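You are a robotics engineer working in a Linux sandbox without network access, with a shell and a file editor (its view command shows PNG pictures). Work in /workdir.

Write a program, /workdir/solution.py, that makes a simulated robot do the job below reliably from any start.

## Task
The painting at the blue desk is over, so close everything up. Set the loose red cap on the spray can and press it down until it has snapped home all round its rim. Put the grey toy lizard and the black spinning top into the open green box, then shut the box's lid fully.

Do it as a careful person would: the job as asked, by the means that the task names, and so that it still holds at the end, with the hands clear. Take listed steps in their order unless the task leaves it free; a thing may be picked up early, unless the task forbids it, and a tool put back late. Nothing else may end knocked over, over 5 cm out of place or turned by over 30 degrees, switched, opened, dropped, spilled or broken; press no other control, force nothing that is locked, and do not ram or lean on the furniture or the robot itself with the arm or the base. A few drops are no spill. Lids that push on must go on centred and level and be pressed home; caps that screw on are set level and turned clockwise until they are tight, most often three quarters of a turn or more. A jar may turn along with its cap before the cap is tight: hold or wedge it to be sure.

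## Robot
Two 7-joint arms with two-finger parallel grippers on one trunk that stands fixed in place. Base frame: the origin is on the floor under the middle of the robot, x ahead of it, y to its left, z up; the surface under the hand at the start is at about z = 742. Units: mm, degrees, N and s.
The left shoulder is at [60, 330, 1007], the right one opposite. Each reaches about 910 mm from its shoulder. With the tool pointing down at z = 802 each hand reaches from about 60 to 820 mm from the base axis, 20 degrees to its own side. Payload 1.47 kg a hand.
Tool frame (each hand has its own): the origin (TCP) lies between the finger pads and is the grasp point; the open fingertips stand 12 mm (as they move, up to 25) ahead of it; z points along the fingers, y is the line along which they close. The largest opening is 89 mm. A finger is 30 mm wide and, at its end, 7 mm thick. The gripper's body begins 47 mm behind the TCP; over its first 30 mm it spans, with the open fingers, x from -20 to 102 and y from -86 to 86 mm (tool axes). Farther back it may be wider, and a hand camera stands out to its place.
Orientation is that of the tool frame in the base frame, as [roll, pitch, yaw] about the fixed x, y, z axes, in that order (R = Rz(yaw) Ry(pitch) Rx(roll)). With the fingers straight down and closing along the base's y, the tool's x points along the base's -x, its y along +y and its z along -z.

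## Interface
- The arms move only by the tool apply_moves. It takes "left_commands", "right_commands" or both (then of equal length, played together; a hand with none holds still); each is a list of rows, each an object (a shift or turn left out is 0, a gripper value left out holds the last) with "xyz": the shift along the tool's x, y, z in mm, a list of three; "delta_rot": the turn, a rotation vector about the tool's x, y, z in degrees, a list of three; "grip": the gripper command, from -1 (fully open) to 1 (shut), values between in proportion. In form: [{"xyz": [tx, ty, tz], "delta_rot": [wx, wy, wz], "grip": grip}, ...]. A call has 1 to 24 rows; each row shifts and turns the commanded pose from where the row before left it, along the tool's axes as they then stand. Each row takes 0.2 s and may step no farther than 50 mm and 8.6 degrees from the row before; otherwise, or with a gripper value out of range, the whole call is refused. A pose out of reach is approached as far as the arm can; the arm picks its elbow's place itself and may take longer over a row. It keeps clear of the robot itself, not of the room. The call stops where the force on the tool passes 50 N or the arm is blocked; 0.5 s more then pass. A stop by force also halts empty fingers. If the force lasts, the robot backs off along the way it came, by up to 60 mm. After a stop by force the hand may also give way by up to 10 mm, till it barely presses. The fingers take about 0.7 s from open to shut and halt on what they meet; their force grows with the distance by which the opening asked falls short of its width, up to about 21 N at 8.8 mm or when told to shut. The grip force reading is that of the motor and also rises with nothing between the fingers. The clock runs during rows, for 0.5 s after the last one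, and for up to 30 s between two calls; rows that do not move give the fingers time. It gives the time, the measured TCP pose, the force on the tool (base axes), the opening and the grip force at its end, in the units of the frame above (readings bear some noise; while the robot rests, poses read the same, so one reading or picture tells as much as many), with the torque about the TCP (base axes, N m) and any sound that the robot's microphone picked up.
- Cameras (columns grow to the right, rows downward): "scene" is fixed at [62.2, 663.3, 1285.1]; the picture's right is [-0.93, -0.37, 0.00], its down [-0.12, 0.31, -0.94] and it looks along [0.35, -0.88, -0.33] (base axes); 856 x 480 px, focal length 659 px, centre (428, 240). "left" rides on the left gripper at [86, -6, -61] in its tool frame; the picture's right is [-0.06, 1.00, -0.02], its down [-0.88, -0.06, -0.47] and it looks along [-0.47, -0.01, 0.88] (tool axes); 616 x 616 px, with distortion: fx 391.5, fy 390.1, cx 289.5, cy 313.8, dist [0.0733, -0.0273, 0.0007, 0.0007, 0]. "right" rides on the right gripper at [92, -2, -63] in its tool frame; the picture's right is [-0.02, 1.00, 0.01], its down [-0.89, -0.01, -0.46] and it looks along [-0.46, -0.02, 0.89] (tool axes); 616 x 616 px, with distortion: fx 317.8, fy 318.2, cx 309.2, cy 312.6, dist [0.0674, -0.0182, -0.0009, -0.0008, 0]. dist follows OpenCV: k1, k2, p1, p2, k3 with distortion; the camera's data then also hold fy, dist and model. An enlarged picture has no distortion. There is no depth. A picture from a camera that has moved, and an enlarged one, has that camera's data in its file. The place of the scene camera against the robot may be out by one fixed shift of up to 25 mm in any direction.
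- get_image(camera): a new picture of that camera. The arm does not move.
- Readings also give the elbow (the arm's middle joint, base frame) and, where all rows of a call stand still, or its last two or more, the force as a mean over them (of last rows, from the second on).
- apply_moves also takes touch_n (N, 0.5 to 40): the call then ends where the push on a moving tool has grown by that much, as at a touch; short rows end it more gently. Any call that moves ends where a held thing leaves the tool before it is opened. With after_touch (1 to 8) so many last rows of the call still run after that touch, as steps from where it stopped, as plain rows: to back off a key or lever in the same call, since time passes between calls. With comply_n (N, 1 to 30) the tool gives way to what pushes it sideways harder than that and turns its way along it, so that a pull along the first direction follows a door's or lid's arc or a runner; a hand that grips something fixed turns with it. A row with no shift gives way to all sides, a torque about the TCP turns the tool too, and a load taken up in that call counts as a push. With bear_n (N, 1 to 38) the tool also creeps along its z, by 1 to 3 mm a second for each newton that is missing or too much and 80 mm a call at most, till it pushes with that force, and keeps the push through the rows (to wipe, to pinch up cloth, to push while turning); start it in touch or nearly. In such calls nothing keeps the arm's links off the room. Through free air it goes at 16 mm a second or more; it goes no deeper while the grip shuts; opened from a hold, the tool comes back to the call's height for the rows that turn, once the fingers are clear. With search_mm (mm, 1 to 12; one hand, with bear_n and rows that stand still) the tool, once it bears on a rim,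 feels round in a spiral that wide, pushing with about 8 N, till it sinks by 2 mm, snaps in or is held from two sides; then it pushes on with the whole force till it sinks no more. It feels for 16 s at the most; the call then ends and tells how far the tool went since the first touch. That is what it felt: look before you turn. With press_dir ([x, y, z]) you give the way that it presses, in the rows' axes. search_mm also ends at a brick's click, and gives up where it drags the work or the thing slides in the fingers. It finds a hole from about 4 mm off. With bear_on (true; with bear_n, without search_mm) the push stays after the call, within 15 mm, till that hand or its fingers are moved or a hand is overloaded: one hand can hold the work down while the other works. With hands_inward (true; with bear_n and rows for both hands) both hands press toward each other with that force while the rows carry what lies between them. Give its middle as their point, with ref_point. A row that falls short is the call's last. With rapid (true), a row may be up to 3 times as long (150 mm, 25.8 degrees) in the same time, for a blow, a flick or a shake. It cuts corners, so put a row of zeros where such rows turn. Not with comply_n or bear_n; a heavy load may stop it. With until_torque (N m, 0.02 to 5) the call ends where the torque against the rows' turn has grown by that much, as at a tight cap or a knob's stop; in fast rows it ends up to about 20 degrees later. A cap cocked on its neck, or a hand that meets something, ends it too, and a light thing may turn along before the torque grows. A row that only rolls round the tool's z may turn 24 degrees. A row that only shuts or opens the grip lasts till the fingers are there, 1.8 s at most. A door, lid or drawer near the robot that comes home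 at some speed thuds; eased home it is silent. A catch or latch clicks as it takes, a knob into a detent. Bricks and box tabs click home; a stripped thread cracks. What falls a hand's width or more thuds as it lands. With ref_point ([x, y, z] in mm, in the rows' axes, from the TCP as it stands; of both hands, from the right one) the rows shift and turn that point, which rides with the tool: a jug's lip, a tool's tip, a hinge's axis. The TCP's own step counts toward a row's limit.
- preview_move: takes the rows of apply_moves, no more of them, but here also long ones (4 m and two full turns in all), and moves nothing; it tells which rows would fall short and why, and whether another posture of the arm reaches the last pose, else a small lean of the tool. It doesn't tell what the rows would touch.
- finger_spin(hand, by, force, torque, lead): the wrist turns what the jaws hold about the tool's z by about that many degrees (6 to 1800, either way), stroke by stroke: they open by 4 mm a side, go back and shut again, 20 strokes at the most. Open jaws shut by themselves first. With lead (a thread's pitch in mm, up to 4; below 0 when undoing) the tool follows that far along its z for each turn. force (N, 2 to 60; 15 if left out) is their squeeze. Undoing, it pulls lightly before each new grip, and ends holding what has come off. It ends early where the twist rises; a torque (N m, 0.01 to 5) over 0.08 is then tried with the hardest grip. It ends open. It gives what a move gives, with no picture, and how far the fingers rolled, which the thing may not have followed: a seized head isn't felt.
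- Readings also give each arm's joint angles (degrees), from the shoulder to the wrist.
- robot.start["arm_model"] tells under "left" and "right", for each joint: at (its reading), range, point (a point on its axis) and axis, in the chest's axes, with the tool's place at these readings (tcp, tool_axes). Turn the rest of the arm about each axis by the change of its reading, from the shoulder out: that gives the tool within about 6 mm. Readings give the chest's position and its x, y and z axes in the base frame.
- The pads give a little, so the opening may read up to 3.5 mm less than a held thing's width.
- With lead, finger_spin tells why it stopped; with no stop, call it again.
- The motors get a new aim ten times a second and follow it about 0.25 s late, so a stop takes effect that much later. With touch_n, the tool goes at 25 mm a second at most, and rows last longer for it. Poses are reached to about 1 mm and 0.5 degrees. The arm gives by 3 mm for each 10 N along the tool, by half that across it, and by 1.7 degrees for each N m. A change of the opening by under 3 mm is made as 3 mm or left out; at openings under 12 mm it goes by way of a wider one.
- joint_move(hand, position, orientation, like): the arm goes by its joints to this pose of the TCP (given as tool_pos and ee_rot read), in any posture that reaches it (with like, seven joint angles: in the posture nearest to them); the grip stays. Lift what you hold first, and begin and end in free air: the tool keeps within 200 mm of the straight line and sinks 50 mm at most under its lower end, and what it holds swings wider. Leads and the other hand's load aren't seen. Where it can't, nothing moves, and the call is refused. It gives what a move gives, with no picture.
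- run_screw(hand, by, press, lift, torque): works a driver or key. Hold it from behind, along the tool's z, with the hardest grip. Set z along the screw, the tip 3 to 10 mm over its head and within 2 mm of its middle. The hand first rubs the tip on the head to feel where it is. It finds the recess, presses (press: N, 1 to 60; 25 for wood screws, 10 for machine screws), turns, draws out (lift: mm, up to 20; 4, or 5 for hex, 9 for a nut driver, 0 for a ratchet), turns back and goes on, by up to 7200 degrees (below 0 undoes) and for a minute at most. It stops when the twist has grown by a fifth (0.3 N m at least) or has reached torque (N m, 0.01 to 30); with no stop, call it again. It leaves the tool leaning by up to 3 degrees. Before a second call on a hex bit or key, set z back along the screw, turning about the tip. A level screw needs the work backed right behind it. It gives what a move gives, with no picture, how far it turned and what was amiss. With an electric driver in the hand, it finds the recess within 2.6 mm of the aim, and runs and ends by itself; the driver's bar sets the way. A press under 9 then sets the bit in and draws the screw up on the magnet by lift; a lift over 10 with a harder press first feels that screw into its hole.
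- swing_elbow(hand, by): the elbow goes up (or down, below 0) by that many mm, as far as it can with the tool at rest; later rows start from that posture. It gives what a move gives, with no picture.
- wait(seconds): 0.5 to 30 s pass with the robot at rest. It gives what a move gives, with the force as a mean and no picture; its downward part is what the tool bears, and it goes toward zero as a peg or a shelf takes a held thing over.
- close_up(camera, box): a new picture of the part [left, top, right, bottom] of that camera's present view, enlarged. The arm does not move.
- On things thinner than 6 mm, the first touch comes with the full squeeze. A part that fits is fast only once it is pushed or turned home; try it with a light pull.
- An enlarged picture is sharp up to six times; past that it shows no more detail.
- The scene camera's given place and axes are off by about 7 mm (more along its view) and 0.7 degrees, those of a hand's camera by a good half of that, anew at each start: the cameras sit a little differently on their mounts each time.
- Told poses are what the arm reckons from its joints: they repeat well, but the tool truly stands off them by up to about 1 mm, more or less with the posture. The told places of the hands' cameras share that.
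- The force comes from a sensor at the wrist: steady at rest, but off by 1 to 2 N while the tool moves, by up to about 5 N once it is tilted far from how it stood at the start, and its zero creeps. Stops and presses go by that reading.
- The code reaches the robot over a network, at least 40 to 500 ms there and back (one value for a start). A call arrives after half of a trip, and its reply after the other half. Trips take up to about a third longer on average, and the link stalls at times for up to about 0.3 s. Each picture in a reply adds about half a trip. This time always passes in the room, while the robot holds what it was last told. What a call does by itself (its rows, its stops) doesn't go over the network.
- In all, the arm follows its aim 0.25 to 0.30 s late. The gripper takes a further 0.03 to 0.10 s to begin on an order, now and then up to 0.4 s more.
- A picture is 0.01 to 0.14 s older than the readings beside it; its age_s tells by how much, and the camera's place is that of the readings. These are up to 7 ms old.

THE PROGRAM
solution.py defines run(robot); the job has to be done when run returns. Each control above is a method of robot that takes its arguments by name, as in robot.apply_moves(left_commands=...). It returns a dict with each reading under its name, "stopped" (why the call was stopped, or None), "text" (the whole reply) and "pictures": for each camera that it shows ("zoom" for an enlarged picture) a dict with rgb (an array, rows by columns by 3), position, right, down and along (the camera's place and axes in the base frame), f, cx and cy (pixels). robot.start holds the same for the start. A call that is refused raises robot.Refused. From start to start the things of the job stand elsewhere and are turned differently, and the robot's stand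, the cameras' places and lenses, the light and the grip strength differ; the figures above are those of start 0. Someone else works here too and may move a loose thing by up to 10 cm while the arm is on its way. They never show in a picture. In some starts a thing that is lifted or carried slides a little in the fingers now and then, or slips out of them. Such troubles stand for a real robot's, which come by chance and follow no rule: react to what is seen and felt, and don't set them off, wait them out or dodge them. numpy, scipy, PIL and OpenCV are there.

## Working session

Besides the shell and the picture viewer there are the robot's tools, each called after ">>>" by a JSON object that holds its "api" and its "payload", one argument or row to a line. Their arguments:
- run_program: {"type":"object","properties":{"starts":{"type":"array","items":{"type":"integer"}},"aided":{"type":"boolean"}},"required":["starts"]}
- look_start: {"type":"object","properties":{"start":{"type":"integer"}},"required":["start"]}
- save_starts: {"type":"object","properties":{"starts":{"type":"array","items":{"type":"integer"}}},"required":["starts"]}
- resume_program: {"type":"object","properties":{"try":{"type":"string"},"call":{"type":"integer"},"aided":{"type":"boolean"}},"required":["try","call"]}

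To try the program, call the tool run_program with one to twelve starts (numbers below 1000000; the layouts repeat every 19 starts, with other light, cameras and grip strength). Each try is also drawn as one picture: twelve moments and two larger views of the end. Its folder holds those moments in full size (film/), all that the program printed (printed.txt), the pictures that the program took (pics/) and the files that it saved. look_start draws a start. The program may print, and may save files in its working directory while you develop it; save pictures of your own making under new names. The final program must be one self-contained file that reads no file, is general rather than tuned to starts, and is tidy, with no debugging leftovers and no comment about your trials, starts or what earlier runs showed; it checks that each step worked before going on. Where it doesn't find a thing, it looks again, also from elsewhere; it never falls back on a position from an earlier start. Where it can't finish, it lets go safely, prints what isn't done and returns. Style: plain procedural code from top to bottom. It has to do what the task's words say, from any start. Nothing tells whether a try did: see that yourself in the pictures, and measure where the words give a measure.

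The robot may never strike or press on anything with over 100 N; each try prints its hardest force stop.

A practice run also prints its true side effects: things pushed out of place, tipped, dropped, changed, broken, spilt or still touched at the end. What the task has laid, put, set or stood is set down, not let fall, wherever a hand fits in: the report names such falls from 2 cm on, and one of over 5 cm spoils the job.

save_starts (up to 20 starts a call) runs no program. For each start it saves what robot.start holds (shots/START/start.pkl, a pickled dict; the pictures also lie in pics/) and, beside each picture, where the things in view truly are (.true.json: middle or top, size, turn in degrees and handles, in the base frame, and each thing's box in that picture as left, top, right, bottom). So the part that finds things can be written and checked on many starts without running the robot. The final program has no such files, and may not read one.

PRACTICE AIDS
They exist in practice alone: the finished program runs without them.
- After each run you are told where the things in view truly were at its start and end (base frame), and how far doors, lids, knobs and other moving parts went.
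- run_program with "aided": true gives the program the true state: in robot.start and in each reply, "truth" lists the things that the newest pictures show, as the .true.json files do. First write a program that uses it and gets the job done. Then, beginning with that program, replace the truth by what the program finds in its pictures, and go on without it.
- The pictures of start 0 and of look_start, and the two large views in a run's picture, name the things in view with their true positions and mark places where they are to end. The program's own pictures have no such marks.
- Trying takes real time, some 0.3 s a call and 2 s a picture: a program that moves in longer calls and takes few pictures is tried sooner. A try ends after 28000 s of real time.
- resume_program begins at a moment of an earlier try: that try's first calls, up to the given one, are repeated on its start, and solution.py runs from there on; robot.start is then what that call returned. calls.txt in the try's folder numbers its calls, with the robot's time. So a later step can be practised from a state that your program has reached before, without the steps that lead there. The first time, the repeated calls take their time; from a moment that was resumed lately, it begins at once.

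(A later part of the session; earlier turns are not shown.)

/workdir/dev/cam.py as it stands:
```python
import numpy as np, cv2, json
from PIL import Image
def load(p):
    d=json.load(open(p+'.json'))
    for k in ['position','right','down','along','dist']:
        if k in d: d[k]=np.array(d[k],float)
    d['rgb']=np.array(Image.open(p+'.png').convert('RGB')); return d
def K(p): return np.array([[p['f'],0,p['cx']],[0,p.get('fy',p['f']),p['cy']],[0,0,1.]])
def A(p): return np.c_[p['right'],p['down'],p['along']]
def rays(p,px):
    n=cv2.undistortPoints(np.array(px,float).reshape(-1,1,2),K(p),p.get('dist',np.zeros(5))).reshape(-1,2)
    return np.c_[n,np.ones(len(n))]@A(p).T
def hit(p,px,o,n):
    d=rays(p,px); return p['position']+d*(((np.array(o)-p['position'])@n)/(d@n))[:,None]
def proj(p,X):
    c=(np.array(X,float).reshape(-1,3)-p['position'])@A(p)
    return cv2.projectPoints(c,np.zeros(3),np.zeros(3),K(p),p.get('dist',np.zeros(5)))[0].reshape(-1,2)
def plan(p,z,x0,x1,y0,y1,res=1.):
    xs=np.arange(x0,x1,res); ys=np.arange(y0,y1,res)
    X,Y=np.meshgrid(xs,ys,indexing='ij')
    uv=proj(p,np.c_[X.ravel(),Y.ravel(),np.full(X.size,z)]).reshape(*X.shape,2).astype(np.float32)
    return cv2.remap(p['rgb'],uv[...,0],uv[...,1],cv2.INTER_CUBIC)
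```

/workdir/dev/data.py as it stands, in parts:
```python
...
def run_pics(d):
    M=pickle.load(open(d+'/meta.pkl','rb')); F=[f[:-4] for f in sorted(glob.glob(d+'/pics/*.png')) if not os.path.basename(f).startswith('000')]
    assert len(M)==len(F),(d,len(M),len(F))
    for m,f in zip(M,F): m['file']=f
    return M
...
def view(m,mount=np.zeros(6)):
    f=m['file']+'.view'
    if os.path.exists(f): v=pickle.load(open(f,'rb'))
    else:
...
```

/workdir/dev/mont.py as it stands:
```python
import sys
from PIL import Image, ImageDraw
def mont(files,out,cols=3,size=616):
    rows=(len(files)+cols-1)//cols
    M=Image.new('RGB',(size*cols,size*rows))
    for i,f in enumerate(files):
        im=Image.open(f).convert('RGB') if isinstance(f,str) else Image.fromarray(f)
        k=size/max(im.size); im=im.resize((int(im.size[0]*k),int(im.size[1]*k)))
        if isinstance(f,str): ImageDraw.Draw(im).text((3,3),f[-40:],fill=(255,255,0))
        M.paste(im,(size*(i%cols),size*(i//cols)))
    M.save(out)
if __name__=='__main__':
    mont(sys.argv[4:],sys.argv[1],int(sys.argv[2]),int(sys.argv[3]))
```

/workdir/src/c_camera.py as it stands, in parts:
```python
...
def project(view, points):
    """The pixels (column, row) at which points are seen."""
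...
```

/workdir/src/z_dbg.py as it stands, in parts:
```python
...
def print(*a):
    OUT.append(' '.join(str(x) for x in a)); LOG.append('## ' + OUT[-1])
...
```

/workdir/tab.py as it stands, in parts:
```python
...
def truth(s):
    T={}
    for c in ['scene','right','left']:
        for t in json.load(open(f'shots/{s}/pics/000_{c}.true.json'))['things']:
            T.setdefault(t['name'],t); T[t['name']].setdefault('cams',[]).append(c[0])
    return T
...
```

```bash
cd /workdir; cat dev/data.py dev/show.py dev/lg.py dev/t_find.py; ls runs/015_start0 runs/015_start0/* | head -60; cat runs/015_start0/*/out.txt 2>/dev/null || find runs/015_start0 -name out.txt | xargs cat
```

```text
import sys,glob,pickle,os,json,time; sys.path.insert(0,'/workdir/dev')
import numpy as np, cv2
from cam import load
from mont import mont
np.set_printoptions(precision=1,suppress=True,linewidth=200)
def run_pics(d):
    M=pickle.load(open(d+'/meta.pkl','rb')); F=[f[:-4] for f in sorted(glob.glob(d+'/pics/*.png')) if not os.path.basename(f).startswith('000')]
    assert len(M)==len(F),(d,len(M),len(F))
    for m,f in zip(M,F): m['file']=f
    return M
DEBUG=True
for f in sorted(glob.glob('/workdir/src/[abc]_*.py')):
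    if 'truth' not in f: exec(compile(open(f).read(),f,'exec'))
def soften(errors, scale): return np.sign(errors) * scale * np.sqrt(np.log1p((errors / scale) ** 2))
from scipy.optimize import least_squares
_C={}
def view(m,mount=np.zeros(6)):
    f=m['file']+'.view'
    if os.path.exists(f): v=pickle.load(open(f,'rb'))
    else:
        v=view_of(load(m['file']),m['pose'],mount); pickle.dump(v,open(f,'wb'))
    v.pose=true_pose(m,v); remount(v,mount); v.opening=m['width']; v.tag=m['tag']; v.truth=m['truth']; return v
def draw(v,dashes,k=2,size=260,im=None,col=None):
    im=cv2.resize(v.rgb,None,fx=k,fy=k,interpolation=cv2.INTER_CUBIC); im=np.uint8((im/255.)**.7*255)
    q=project(v,dashes.mean(1))*k+(k-1)/2
    for a,g in zip(q,gaps(v,dashes)): cv2.circle(im,tuple(int(x*16) for x in a),20,(0,255,0) if abs(g)<1 else (255,0,255),-1,cv2.LINE_AA,4)
    c=((q.min(0)+q.max(0))/2).astype(int).clip(size,616*k-size)
    return im[c[1]-size:c[1]+size,c[0]-size:c[0]+size].copy()

def true_pose(m,v):
    st=m['file'].split('_start')[1].split('/')[0]; h=m['hand']
    if int(m['file'].split('runs/')[1][:3])>15: return m['pose']
    if (st,h) not in _C:
        S=pickle.load(open(f'/workdir/shots/{st}/start.pkl','rb')); p=S['pictures'][h]
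        R=Rotation.from_euler('xyz',S[h+'_ee_rot'],degrees=True).as_matrix(); A=np.c_[p['right'],p['down'],p['along']]
        _C[st,h]=(np.subtract(S[h+'_tool_pos'],p['position'])@A,A.T@R)
    t,R=_C[st,h]
    return present(SimpleNamespace(read={h+'_tool_pos':v.told_place+v.told_axes@t,h+'_ee_rot':Rotation.from_matrix(v.told_axes@R).as_euler('xyz',degrees=True)}),h)
from data import *
# show.py run tagregex [hand] [cols] [size]
import re
F=[]
for d in sys.argv[1].split(','):
    M=run_pics('/workdir/runs/'+d)
    F+=[m['file']+'.png' for m in M if re.search(sys.argv[2],m['hand']+':'+m['tag'])]
mont(F,'/workdir/v/a.png',int(sys.argv[3]),int(sys.argv[4])); print(len(F))
import sys,re
L=open(sys.argv[1]+'/log.txt').read().split('\n'); pat=sys.argv[2]; b,a=int(sys.argv[3]),int(sys.argv[4]); k=int(sys.argv[5]) if len(sys.argv)>5 else 0
i=[j for j,l in enumerate(L) if re.search(pat,l)][k]
for l in L[max(0,i-b):i+a+1]:
    l=l.replace('apply_moves ','').replace(', ',' ').replace('get_image','img').replace('right','R').replace('left','L').replace('spinning ','').replace('green parts ','').replace('stopped in row','STOP')
    if l.split()[1:2]==['img'] and '|' not in l: continue
    print(re.sub(r' t[\d.]+ \[',' [',l)[:230])
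from data import *
MO=pickle.load(open('mounts.pkl','rb')); MJ=pickle.load(open('mounts_joint.pkl','rb'))
for d in sorted(glob.glob('/workdir/runs/01[45]_*')):
    M=run_pics(d); mo=MO[d,'left'].copy(); V=[view(m,mo) for m in M if m['hand']=='left'][:6]; T=V[-1].truth
    desk=T['spray can']['foot_top_z'][0]; D=T['spray can']['size'][2]/2.7; t=time.time()
    cap,q=search_cap(V,lattice([200,-200,745],[620,400,745],8),mo); t1=time.time()
    print(d[-7:],'cap',cap[[0,1,2,6]]-np.r_[T['lid']['centre'][:2],desk,D],q,end=' ')
    can,q=search_can(V,lattice([200,-200,cap[2]],[620,400,cap[2]],3),cap[6]); t2=time.time()
    print('can',can[[0,1,2,6]]-np.r_[T['spray can']['centre'][:2],desk,D],q)
    mo=MO[d,'right'].copy(); V=[view(m,mo) for m in M if m['hand']=='right'][:6]; T=V[-1].truth
    b=T['green parts box inside']; g=upright(np.r_[b['top'][:2],desk],b['yaw']+90,T['green parts box']['size'][0]/158)
    box2,q2=search_box(V,lattice([230,-400,desk],[600,100,desk],10),mo)
    print('     box',(most_coloured(V,GREEN,lattice([230,-400,desk],[600,100,desk],10),lattice([-45, -75, 10], [45, 75, 70], 30))-g[:3])[:2],((box2-g)*[1,1,1,1,1,1,100])[[0,1,2,5,6]],q2,mo[3:]*10,'%.1f %.1f %.1f'%(t1-t,t2-t1,time.time()-t2))
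runs/015_start0/calls.txt
runs/015_start0/film.png
runs/015_start0/log.txt
runs/015_start0/meta.pkl
runs/015_start0/out.txt
runs/015_start0/printed.txt
runs/015_start0/solution.py

runs/015_start0:
calls.txt
film
film.png
log.txt
meta.pkl
out.txt
pics
printed.txt
solution.py

runs/015_start0/film:
00_0s.png
01_16s.png
02_37s.png
03_54s.png
04_69s.png
05_85s.png
06_109s.png
07_132s.png
08_162s.png
09_193s.png
10_231s.png
11_264s.png

runs/015_start0/pics:
000_left.json
000_left.png
000_right.json
000_right.png
000_scene.json
000_scene.png
008_left.json
008_left.png
008_left.view
010_left.json
010_left.png
010_left.view
013_left.json
013_left.png
013_left.view
015_left.json
015_left.png
015_left.view
018_left.json
018_left.png
018_left.view
020_left.json
020_left.png
020_left.view
023_left.json
023_left.png
plan -15 20
cap width 62.9 64.0
off [-1.2 -1.6  0. ] touch over seat -0.8 460 43 910 t1 y-59
snap True -2.8 459 44 908 t0 y-59 459 44 828 t0 y94
again -0.6 False -0.6 459 44 908 t0 y-59 459 44 828 t0 y94
desk touch 0.6
grey width 40.1
in box, left 1.0 389 -120 760 t16 y-156
grey 387 -120 751 t0 y-156 box 393 -129 801 t0 y-93
spinning top width 49.6
in box, left 5.9 381 -152 769 t10 y-95
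spinning top 381 -155 768 t0 y-93 box 393 -129 801 t0 y-93
lid True k 1.0 120.9 115.4 397 -130 846 n-0 395 -129 801 t0 y-93
```

```bash
cd /workdir; cat dev/t_near2.py dev/t_toys.py dev/t_free.py; ls; ls shots | head -80 | tr '\n' ' '
```

```text
from data import *
MO=pickle.load(open('mounts.pkl','rb'))
for d in sorted(glob.glob('/workdir/runs/015_*')):
    M=run_pics(d); mo=MO[d,'left'].copy(); V=[view(m,mo) for m in M if m['hand']=='left']; T=V[5].truth
    desk=T['spray can']['foot_top_z'][0]; D=T['spray can']['size'][2]/2.7
    cap,q=fit_outline(V[:9],cap_outline,upright(np.r_[T['lid']['centre'][:2],desk],0,D-1),[2,2,2,0,0,0,2],mo,4)
    for v in V: remount(v,mo)
    can,q=fit_outline(V[:7],can_outline,upright(np.r_[T['spray can']['centre'][:2],cap[2]],0,cap[6]),[4,4,1,0,0,0,1],None,4)
    ct=np.array(T['spray can']['centre']); print(d[-7:],'can',can[[0,1,2,6]]-np.r_[ct[:2],desk,D],end=' ')
    H=[v for v in V if v.tag=='can_high'][-1:]; L=[v for v in V if v.tag=='can_low'][-1:]
    for W in (H,L,H+L):
        c,q=fit_outline(W,can_outline,can,[3,3,0,0,0,0,0],None,4); print(c[:2]-ct[:2],q,end=' ')
    print(); print('   held',end=' ')
    at=[v for v in V if v.tag=='cap_at'][-1]; c0=upright(np.r_[at.truth['lid']['centre'][:2],cap[2]],0,cap[6])
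    for v in [at,[v for v in V if v.tag=='cap_held'][-1]]+H+L:
        c,q=seek_outline([v],cap_outline,[shifted(c0,v.pose[:3]-at.pose[:3])],lattice([-8,-8,-8],[8,8,8],1),[2,2,2,2,2,0,0]); t=v.truth['lid']
        print((placed(c,.39*UP)-t['centre'])@axes_of(pose_at([0,0,0],v.pose[5])),np.hypot(*c[3:5]).round(1),t['tilt'],q,end=' ')
    C=[v for v in V if v.tag=='capped']; print(); print('   capped',end=' ')
    for W in (C[:1],C[1:]):
        g=upright(can[:3]+CAN_SEAT*can[6]*UP,0,cap[6]); c,q=fit_outline(W,cap_outline,g,[4,4,4,0,0,0,0]); print(c[:3]-g[:3],q,end=' ')
    print()
from data import *
MO=pickle.load(open('mounts.pkl','rb')); MJ={**MO,**pickle.load(open('mounts_joint.pkl','rb'))}
def le(l,v):
    t=v.truth['grey']; y=t['yaw']+180; e=l[:2]-t['centre'][:2]; return np.r_[e@heading(y)[:2],e@heading(y+90)[:2],(l[5]-y+180)%360-180,l[6]].round().astype(int)
def te(l,v): t=v.truth['spinning top']; return placed(l,-18.75*UP)-t['centre']
for d in sorted(glob.glob('/workdir/runs/015_*')):
    V=[view(m,MJ[d,'right']) for m in run_pics(d) if m['hand']=='right']; desk=V[5].truth['green parts box']['foot_top_z'][0]
    W=[v for v in V if v.tag=='toys'][:3]; t=time.time()
    l,q=search_lizard(W,(200,-720),(860,-80),desk+5); t1=time.time(); print(d[-7:],le(l,W[-1]),q,end=' ')
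    for tag in ('front','hover','low','at'):
        v=[v for v in V if v.tag=='grey_'+tag][-1]; c=np.array(v.truth['grey']['centre'][:2]); l,q=search_lizard([v],c-120,c+120,desk+5); print(le(l,v),q,end=' ')
    t2=time.time(); l,q=search_top(W,(200,-720),(860,-80),desk,False); print('%.1f %.1f'%(t1-t,time.time()-t2)); print('    top',te(l,W[-1]),q,end=' ')
    for tag in ('front','hover','low','at'):
        v=[v for v in V if v.tag=='spinning top_'+tag][0]; W.append(v); l,q=fit_outline(W,top_outline,l,[3,3,3,0,0,0,0]); print(te(l,v),q[-1:],end=' ')
    print()
from data import *
MJ=pickle.load(open('mounts_joint.pkl','rb')); ims=[]
for hand,name,tags in (('left','lid',('survey','cap_high')),('right','grey',('toys','grey_front','grey_hover'))):
  for d in sorted(glob.glob('/workdir/runs/015_*')):
    M=[m for m in run_pics(d) if m['hand']==hand and m['tag'] in tags][:7 if hand=='left' else 5]
    V=[view(m,MJ[d,hand]) for m in M]; t=V[-1].truth[name]; c=np.array(t['centre']); desk=t['foot_top_z'][0]
    P=clutter(V,c,desk); H=np.zeros((65,65)); ij=np.round((P[:,:2]-c[:2]+160)/5).astype(int); np.maximum.at(H,tuple(ij.T),P[:,2]-desk)
    im=cv2.resize(cv2.applyColorMap(np.uint8(H*1.27),cv2.COLORMAP_TURBO)[...,::-1],(325,325),interpolation=0); cv2.putText(im,d[-7:],(5,15),0,.5,(255,255,255))
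    v=V[-1 if hand=='left' else -2]; p=v.rgb.copy(); p[bare_desk(v)>0]//=np.uint8([1,1,255]); ims+=[im,p]
mont(ims,'/workdir/v/a.png',8,230)
dev
pics
runs
shots
solution.py
src
start0
tab.py
v
0 1 10 11 12 13 14 15 16 17 18 19 2 20 21 22 23 24 25 26 27 28 29 3 30 31 32 33 34 35 36 37 38 39 4 40 41 42 43 44 45 46 47 48 49 5 50 51 52 53 54 55 56 57 58 59 6 7 8 9 
```

View /workdir/start0/pics/000_scene.png

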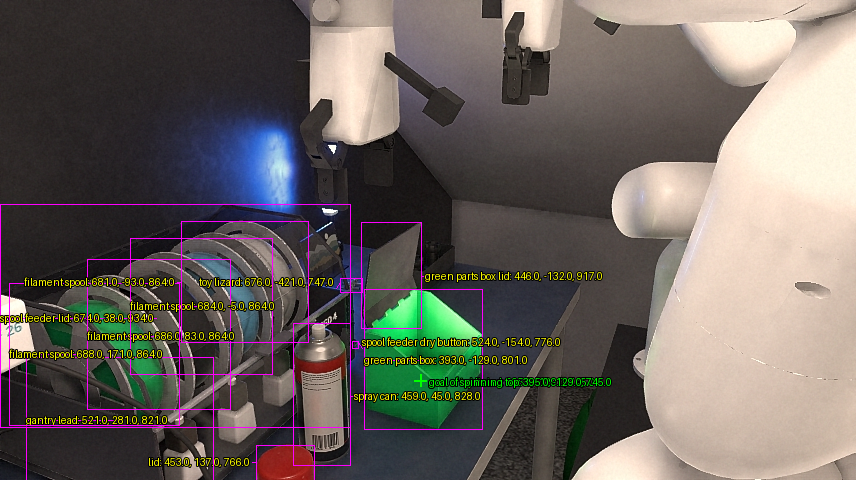

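```bash
cd /workdir/dev; export OMP_NUM_THREADS=1; python t_find.py; python show.py 015_start0 'left:' 5 300
```

```text
start14 cap [ 0.  -0.1  0.6 -0.6] [1. 1. 1. 1. 1. 1.] can [ 0.4 -0.3  1.1 -0.7] [0.8 0.8 0.8 0.9 0.7 0.1]
     box [ 11.  -28.3] [ 1.1  1.1 -1.3 -0.6  0.3] [0.6 0.2 0.4 0.3 0.6 0. ] [-0.9 -1.9 -2.5] 1.3 1.6 2.6
start16 cap [-2.   0.3  0.5 -0.9] [1. 1. 1. 1. 1. 1.] can [ 0.2  1.1  1.8 -0.7] [0.8 0.8 0.7 0.8 0.6 0.2]
     box [ 10.8 -19.7] [-1.5  0.6 -0.9 -0.2  0. ] [0.5 0.3 0.5 0.4 0.5 0. ] [-1.9 -1.1 -1.3] 1.2 1.6 2.5
_start2 cap [ 0.   0.3  1.2 -0.4] [1.  1.  1.  0.9 1.  1. ] can [ 0.1 -0.2  2.1 -0.4] [0.9 0.9 0.4 0.8 0.9 0.3]
     box [ 2.4 -6.6] [ 1.1  0.7  0.  -0.1  1. ] [0.5 0.  0.2 0.2 0.5 0. ] [ 1.9 -0.7  0.6] 1.2 1.6 2.5
_start3 cap [-0.6  0.2  2.3 -1. ] [1.  1.  0.8 0.9 1.  1. ] can [-0.9  1.   2.8 -0.8] [0.7 0.8 0.8 0.7 0.8 0.1]
     box [ -3. -19.] [ 0.7  1.5 -0.6 -0.3  0.8] [0.6 0.2 0.5 0.3 0.6 0. ] [ 4.1 -2.2 -2.7] 1.3 1.7 2.8
_start0 cap [-0.7 -0.   3.3 -0.7] [1.  1.  1.  1.  1.  0.9] can [-0.9  0.4  2.9 -0.4] [0.7 0.6 0.8 0.8 0.9 1. ]
     box [-5. 14.] [ 0.7 -0.5 -0.3  0.4  0.1] [0.5 0.7 0.9 0.9 0.9 0.8] [-0.2 -0.4  3.7] 1.3 1.6 2.8
_start1 cap [ 0.2 -0.5  0.7 -0.6] [1. 1. 1. 1. 1. 1.] can [ 0.   0.9  1.2 -0.2] [0.3 0.8 0.8 0.2 0.  0.7]
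     box [-0.5 10. ] [-1.2 -0.3  0.6 -0.5 -0.3] [0.5 0.7 0.9 0.8 0.9 0.8] [ 3.5 -0.9  1.5] 1.2 1.5 2.6
start10 cap [ 0.9  0.3  0.6 -0. ] [0.9 0.7 1.  1.  1.  1. ] can [ 0.8  0.3  1.8 -0.3] [0.8 0.8 0.9 0.8 0.8 0.8]
     box [-4.  20.2] [ 1.5  1.4  0.2 -0.   0.6] [0.7 0.7 0.8 0.9 0.9 0.8] [ 2.   4.3 -3.9] 1.2 1.4 2.9
start11 cap [-0.1 -0.5  1.2  0.2] [1.  1.  1.  1.  0.9 1. ] can [-0.6 -0.   1.3 -0.1] [0.6 0.8 0.7 0.7 0.8 0.8]
     box [-3.7 22.9] [-0.1  0.5 -0.5 -0.3  0.6] [0.7 0.8 0.9 0.8 0.9 0.8] [-0.7  3.2  2.6] 1.2 1.7 2.8
start14 cap [-0.3  0.5 -0.4 -0.4] [1. 1. 1. 1. 1. 1.] can [-0.4 -0.6  1.  -0.5] [0.8 0.8 0.8 0.9 0.8 0.8]
     box [-2.6 25. ] [ 0.1 -0.2 -0.7 -0.5 -0.1] [0.8 0.9 0.9 0.9 0.9 0.8] [-0.2 -2.5 -0.8] 1.3 1.8 3.0
_start4 cap [-0.   0.4  2.1 -0.4] [1.  1.  1.  1.  0.9 0.9] can [-0.   0.7  2.9 -0.7] [0.7 0.8 0.7 0.8 0.5 0.6]
     box [-4. 19.] [-0.9  1.1  1.3  0.4  0.2] [0.5 0.5 0.7 0.8 0.9 0.5] [ 0.7  3.4 -0.7] 1.2 1.7 2.9
_start5 cap [-0.4 -0.   1.5 -0.8] [1. 1. 1. 1. 1. 1.] can [ 0.3  0.8  2.1 -0.5] [0.8 0.8 1.  0.9 0.8 0.9]
     box [-2.8  9.6] [ 0.8  0.8 -1.6 -0.   0.7] [0.6 0.6 0.8 0.9 0.9 0.7] [-0.9 -2.   3.1] 1.3 1.8 3.0
_start6 cap [-0.4 -0.7  1.7 -0.6] [1. 1. 1. 1. 1. 1.] can [ 0.2 -0.   2.6 -0.6] [0.8 0.7 0.9 0.9 0.8 0.9]
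     box [-8. 16.] [-1.3  0.3 -1.1  0.3  0.3] [0.7 0.6 0.7 0.9 0.8 0.7] [-2.6 -2.8  1.3] 1.2 1.6 2.8
15
```

View /workdir/v/a.png

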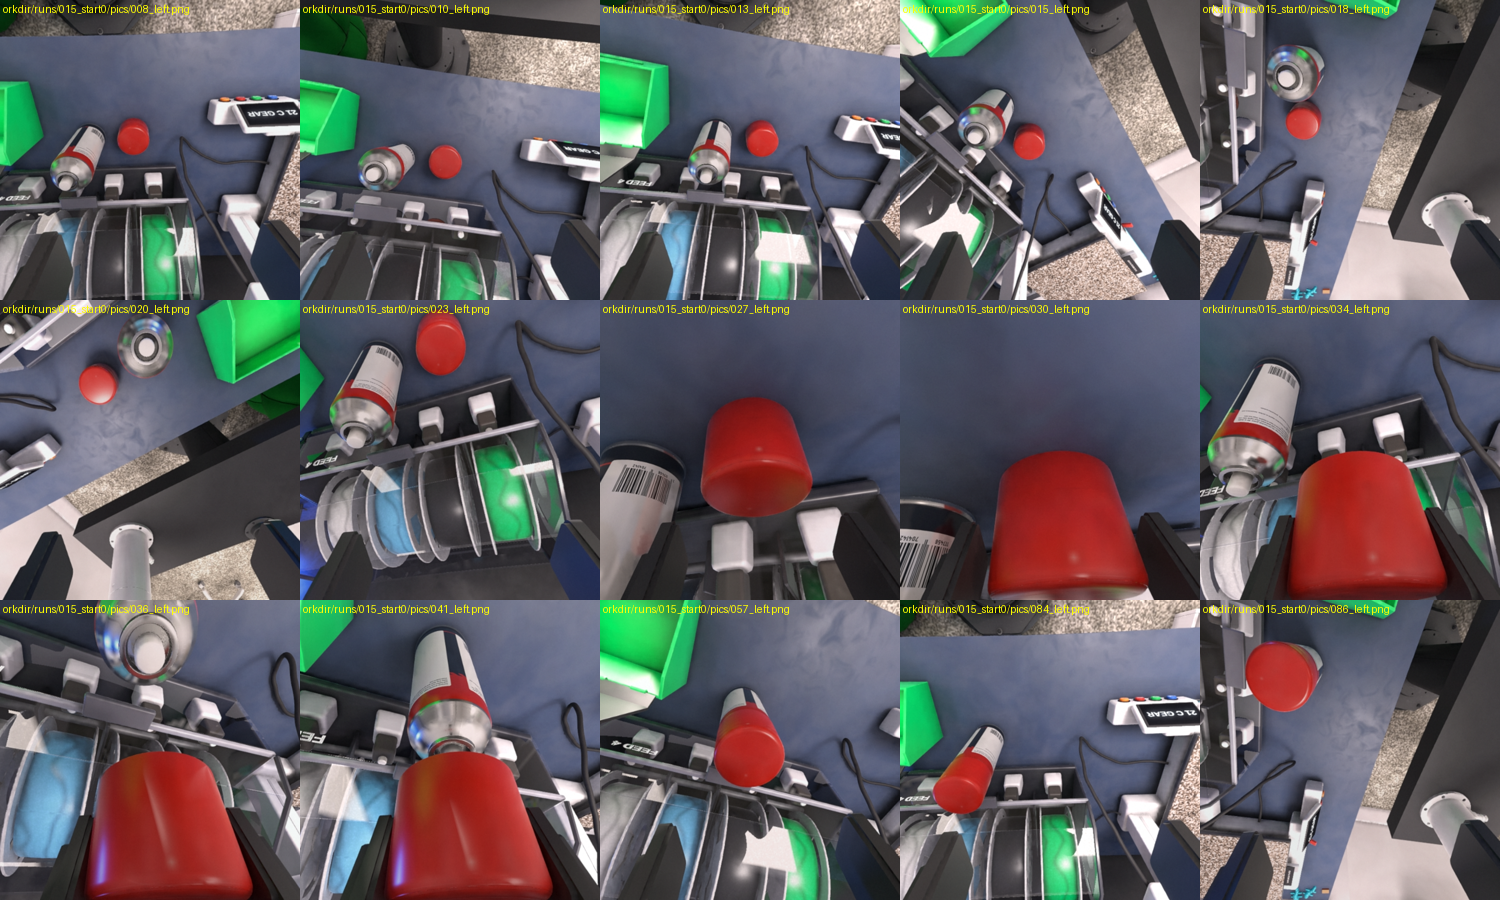

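```bash
cd /workdir/dev; export OMP_NUM_THREADS=1; python show.py 015_start0 'right:' 7 230; python - <<'E'
from data import *
M=run_pics('/workdir/runs/015_start0')
print([m['tag'] for m in M if m['hand']=='right'])
T=M[-1]['truth']
for k,t in T.items(): print(k,{a:b for a,b in t.items() if a not in('name','box')})
E
```

```text
32
['survey', 'survey', 'survey', 'survey', 'survey', 'survey', 'toys', 'toys', 'toys', 'grey_front', 'grey_hover', 'grey_low', 'grey_at', 'grey_held', 'box_side', 'box_front', 'inside', 'toys', 'toys', 'toys', 'spinning top_front', 'spinning top_hover', 'spinning top_low', 'spinning top_at', 'spinning top_held', 'box_side', 'box_front', 'inside', 'lid_open', 'lid_open', 'lid_shut', 'lid_shut']
spray can {'centre': [459.0, 44.0, 828.0], 'size': [64.0, 64.0, 172.0], 'yaw': 94.0, 'tilt': 0, 'foot_top_z': [741.0, 914.0]}
green parts box inside {'top': [397.0, -130.0, 745.0], 'size': [133.0, 91.0], 'yaw': -93.0}
spinning top {'centre': [383.0, -155.0, 768.0], 'size': [50.0, 50.0, 45.0], 'yaw': -93.0, 'tilt': 0, 'foot_top_z': [745.0, 790.0]}
green parts box lid {'centre': [397.0, -130.0, 846.0], 'handles': [[354.0, -128.0, 820.0]], 'moves': 'turns', 'axis': [0.05, 1.0, 0.0], 'pivot': [447.0, -132.0, 864.0], 'now': -0.0, 'shut_open': [0.0, 112.0]}
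spool feeder lid {'centre': [674.0, 38.0, 934.0], 'handles': [[519.0, 43.0, 875.0]], 'moves': 'turns', 'axis': [0.03, 1.0, 0.0], 'pivot': [813.0, 35.0, 871.0], 'now': -0.0, 'shut_open': [0.0, 72.0]}
lid {'centre': [459.0, 44.0, 908.0], 'size': [64.0, 64.0, 50.0], 'yaw': -59.0, 'tilt': 0, 'foot_top_z': [883.0, 933.0]}
gantry lead {'centre': [521.0, 281.0, 821.0], 'corners': [[612.0, 295.0, 966.0], [535.0, 426.0, 766.0], [461.0, 235.0, 766.0], [470.0, 226.0, 807.0]], 'top_z': 966.0}
green parts box {'centre': [395.0, -129.0, 801.0], 'size': [158.0, 109.0, 119.0], 'yaw': -93.0, 'tilt': 0, 'foot_top_z': [742.0, 860.0]}
filament spool {'centre': [681.0, -93.0, 864.0], 'size': [200.0, 200.0, 64.0], 'yaw': -2.0, 'tilt': 90, 'foot_top_z': [723.0, 1006.0]}
open printer preheat button {'centre': [390.0, 310.0, 767.0], 'handles': [[387.0, 310.0, 767.0]], 'moves': 'slides', 'axis': [1.0, -0.03, 0.0], 'now': -0.0, 'shut_open': [0.0, 3.0]}
open printer stop button {'centre': [391.0, 338.0, 767.0], 'handles': [[388.0, 338.0, 767.0]], 'moves': 'slides', 'axis': [1.0, -0.03, 0.0], 'now': -0.0, 'shut_open': [0.0, 3.0]}
spool feeder dry button {'centre': [524.0, -154.0, 776.0], 'handles': [[520.0, -154.0, 776.0]], 'moves': 'slides', 'axis': [1.0, -0.03, 0.0], 'now': -0.0, 'shut_open': [0.0, 3.0]}
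grey {'centre': [388.0, -120.0, 751.0], 'size': [68.0, 40.0, 11.0], 'yaw': -156.0, 'tilt': 0, 'foot_top_z': [745.0, 756.0]}
model tower {'centre': [560.0, -472.0, 774.0], 'size': [38.0, 36.0, 58.0], 'yaw': -92.0, 'tilt': 0, 'foot_top_z': [745.0, 803.0]}
black tray {'centre': [580.0, -519.0, 767.0], 'size': [167.0, 112.0, 50.0], 'yaw': -92.0, 'tilt': 0, 'foot_top_z': [741.0, 792.0]}
black {'centre': [602.0, -396.0, 747.0], 'size': [68.0, 40.0, 11.0], 'yaw': -32.0, 'tilt': 0, 'foot_top_z': [741.0, 752.0]}
model tree {'centre': [600.0, -520.0, 778.0], 'size': [40.0, 40.0, 66.0], 'yaw': -52.0, 'tilt': 0, 'foot_top_z': [745.0, 811.0]}
spool feeder {'centre': [672.0, 30.0, 805.0], 'size': [392.0, 285.0, 128.0], 'yaw': -92.0, 'tilt': 0, 'foot_top_z': [741.0, 869.0]}
feeder lead {'centre': [731.0, 283.0, 766.0], 'corners': [[772.0, 241.0, 803.0], [678.0, 342.0, 771.0], [677.0, 338.0, 768.0], [768.0, 224.0, 801.0]], 'top_z': 804.0}
open printer power switch {'centre': [394.0, 466.0, 778.0], 'handles': [[389.0, 466.0, 780.0]], 'moves': 'turns', 'axis': [0.03, 1.0, 0.0], 'pivot': [406.0, 466.0, 772.0], 'now': 50.0, 'shut_open': [0.0, 50.0]}
open printer gantry {'centre': [628.0, 518.0, 990.0], 'moves': 'slides', 'axis': [0.0, 0.0, 1.0], 'now': -0.0, 'shut_open': [-112.0, 100.0]}
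build plate {'centre': [567.0, 546.0, 820.0], 'size': [256.0, 278.0, 2.0], 'yaw': -92.0, 'tilt': 0, 'foot_top_z': [819.0, 821.0]}
open printer start button {'centre': [392.0, 366.0, 767.0], 'handles': [[389.0, 366.0, 767.0]], 'moves': 'slides', 'axis': [1.0, -0.03, 0.0], 'now': -0.0, 'shut_open': [0.0, 3.0]}
open printer next file button {'centre': [393.0, 394.0, 767.0], 'handles': [[389.0, 394.0, 767.0]], 'moves': 'slides', 'axis': [1.0, -0.03, 0.0], 'now': -0.0, 'shut_open': [0.0, 3.0]}
nozzle tray {'centre': [672.0, -288.0, 755.0], 'size': [100.0, 36.0, 28.0], 'yaw': -75.0, 'tilt': 0, 'foot_top_z': [741.0, 769.0]}
relief picture {'centre': [762.0, -465.0, 787.0], 'size': [141.0, 66.0, 90.0], 'yaw': -88.0, 'tilt': 0, 'foot_top_z': [742.0, 832.0]}
brass nozzle {'centre': [679.0, -314.0, 749.0], 'size': [21.0, 8.0, 8.0], 'yaw': -65.0, 'tilt': 0, 'foot_top_z': [745.0, 753.0]}
light bar {'centre': [817.0, -590.0, 872.0], 'size': [52.0, 52.0, 262.0], 'yaw': -94.0, 'tilt': 0, 'foot_top_z': [741.0, 1003.0]}
light bar button {'centre': [800.0, -589.0, 761.0], 'handles': [[800.0, -589.0, 764.0]], 'moves': 'slides', 'axis': [0.0, 0.0, -1.0], 'now': -0.0, 'shut_open': [0.0, 3.0]}
```

View /workdir/v/a.png

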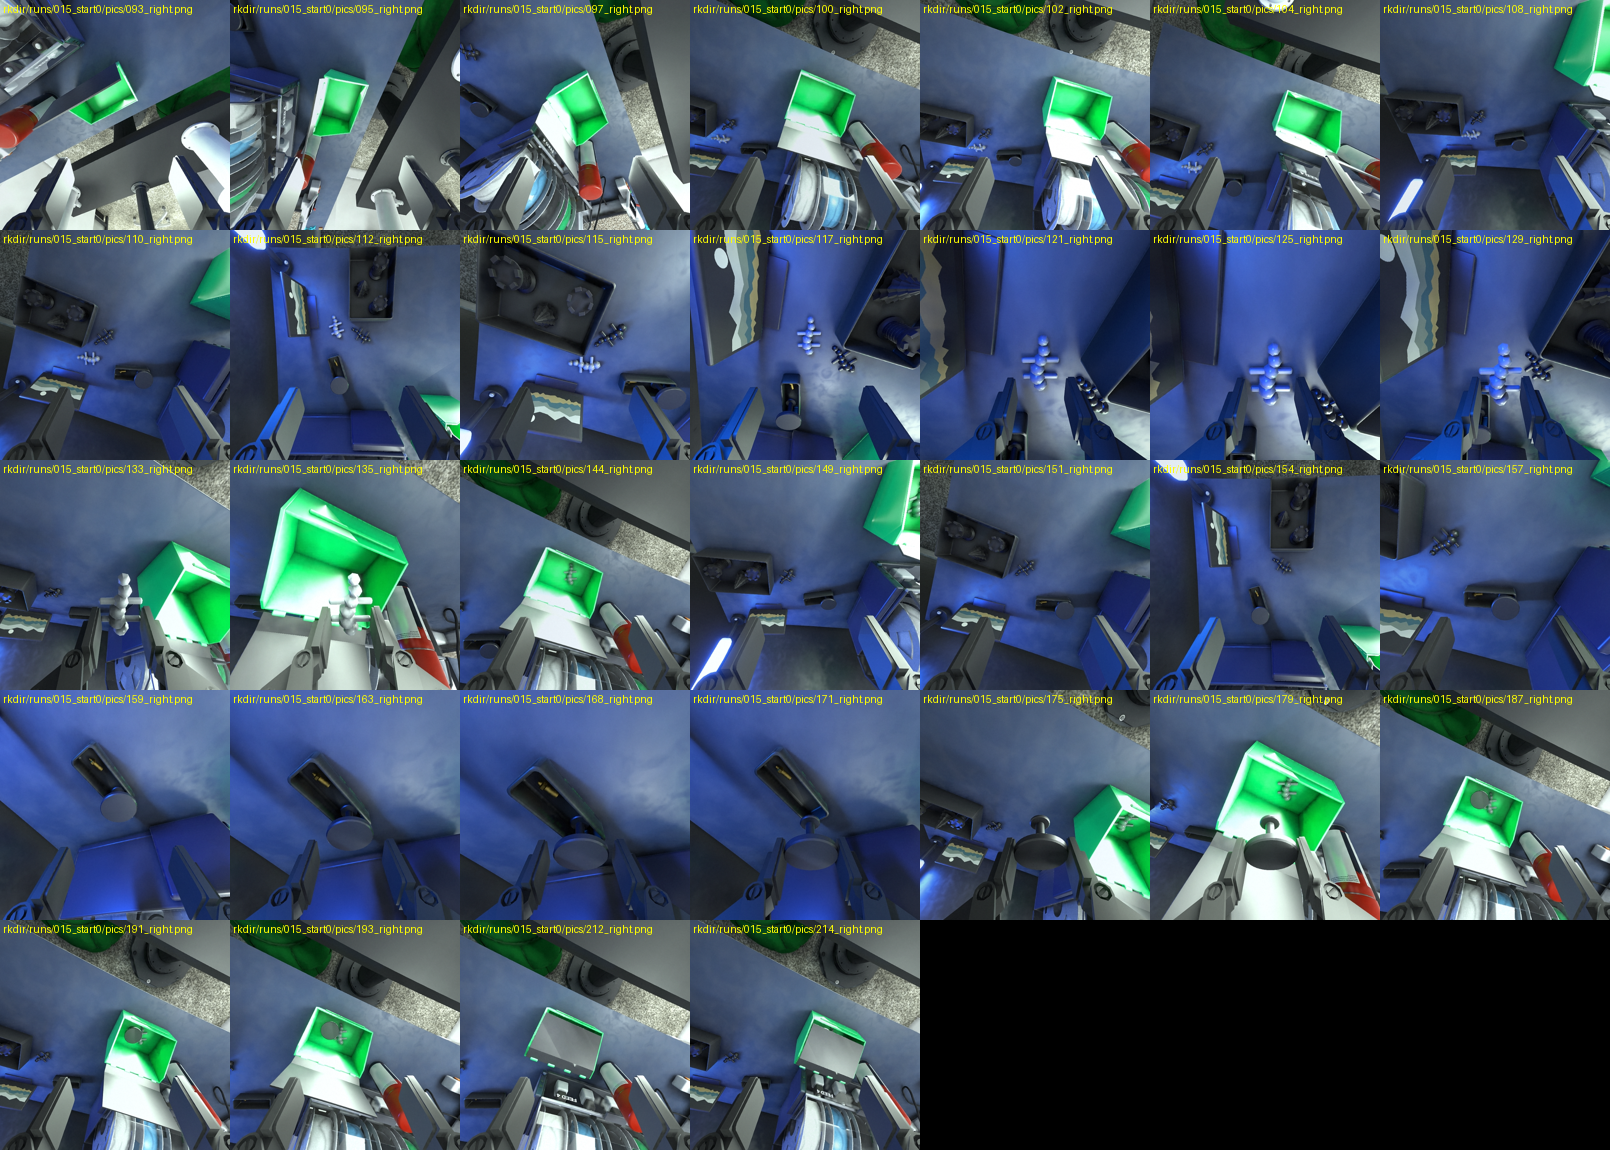

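```bash
cd /workdir/dev; export OMP_NUM_THREADS=1; cat > t_in.py <<'E'
from data import *
MO=pickle.load(open('mounts.pkl','rb')); MJ={**MO,**pickle.load(open('mounts_joint.pkl','rb'))}
ims=[]
for d in sorted(glob.glob('/workdir/runs/015_*')):
    M=[m for m in run_pics(d) if m['hand']=='right']
    for m in [M[5]]+[m for m in M if m['tag']=='inside'][:1]+[m for m in M if m['tag']=='lid_open'][1:]:
        v=view(m,MJ[d,'right']); c=project(v,np.array(v.truth['green parts box inside']['top'])).astype(int)
        ims.append(v.rgb[max(0,c[1]-80):c[1]+80,c[0]-80:c[0]+80].copy())
mont(ims,'/workdir/v/a.png',6,250)
E
python t_in.py; grep -h -o -E "(a |A )?[a-z ]*(snap|click|thud)[a-z ,]*" ../runs/015_*/log.txt | sort | uniq -c; grep -h TROUBLE -B3 -A3 ../runs/015_*/log.txt | cut -c1-260
```

```text
      1   click
      7   click 
      8   snap 
      8  snap 
      2  the held  thud 
135 apply_moves right t231.1 [704.0, -377.1, 842.1] [179.9, 10.2, -110.0] w49.6 F[-0.6, 0.2, -0.3] q[-146, -64, 108, 77, 70, 82, 71] e[313, -221, 1116]   | spinning top: 704 -377 810 t0 y136 | nozzle tray: 706 -405 756 t0 y-90
136 get_image right 
137 apply_moves right t235.9 [468.6, -385.5, 843.6] [-173.0, 7.4, -131.7] w38.4 F[-0.5, 0.4, -0.4] q[-96, -58, 82, 141, 73, 65, 73] e[137, -90, 1165] stopped in row 16 (right hand): the held  | spinning top: 548 -442 773 t160 y-8
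## TROUBLE stopped in row 16 (right hand): the held thing left the tool; the commanded pose is now the measured one
138 wait right t239.8 [468.7, -385.4, 843.6] [-173.1, 7.4, -131.6] w38.4 F[-0.4, 0.5, -0.5] q[-96, -58, 82, 141, 73, 65, 73] e[138, -91, 1166]  
139 get_image right 
140 apply_moves right t241.9 [456.4, -386.2, 910.9] [-173.0, 7.5, -131.6] w38.4 F[-0.5, 0.6, -0.4] q[-91, -58, 69, 140, 64, 72, 76] e[114, -90, 1173]  
--
25 apply_moves left t29.9 [391.6, 81.4, 789.4] [179.9, 0.2, 179.7] w60.8 F[-0.3, -0.1, 0.4] q[13, 9, 22, 140, -7, 31, -138] e[147, 288, 1288]  
## cap width 60.8 62.0
26 apply_moves left t32.6 [391.2, 81.5, 977.6] [-179.8, 0.0, -179.9] w50.4 F[0.1, 0.0, -0.1] q[9, -12, 25, 126, 6, 64, -148] e[40, 309, 1303] stopped in row 11 (left hand): the held  thud | lid: 392 82 775 t0 y-124
## TROUBLE stopped in row 11 (left hand): the held thing left the tool; the commanded pose is now the measured one
27 wait right t36.2 [329.4, -400.3, 955.3] [179.9, -0.1, -140.2] w88.7 F[0.2, -0.1, 0.1] q[-72, -57, 45, 149, 37, 81, 89] e[26, -101, 1195]   | lid: 391 82 775 t0 y-124
28 get_image left 
## 391 82 775 t0 y-124
--
27 apply_moves left t34.7 [419.3, 164.3, 794.9] [-179.6, 10.0, 179.9] w70.3 F[-0.1, -0.2, -0.2] q[37, 1, -12, 152, -11, 17, -144] e[113, 303, 1299]  
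## cap width 70.3 71.0
28 apply_moves left t37.5 [420.5, 164.0, 986.8] [-179.9, 9.9, -179.7] w60.0 F[-0.4, 0.1, -0.3] q[40, -22, -12, 137, -11, 55, -145] e[20, 379, 1297] stopped in row 12 (left hand): the held  thud | lid: 414 168 778 t0 y-136
## TROUBLE stopped in row 12 (left hand): the held thing left the tool; the commanded pose is now the measured one
29 wait right t41.2 [329.5, -400.1, 954.9] [179.9, 0.1, -140.0] w88.8 F[0.0, -0.1, 0.2] q[-70, -56, 43, 149, 36, 79, 90] e[17, -108, 1201]  
30 get_image left 
## 414 168 778 t0 y-136
```

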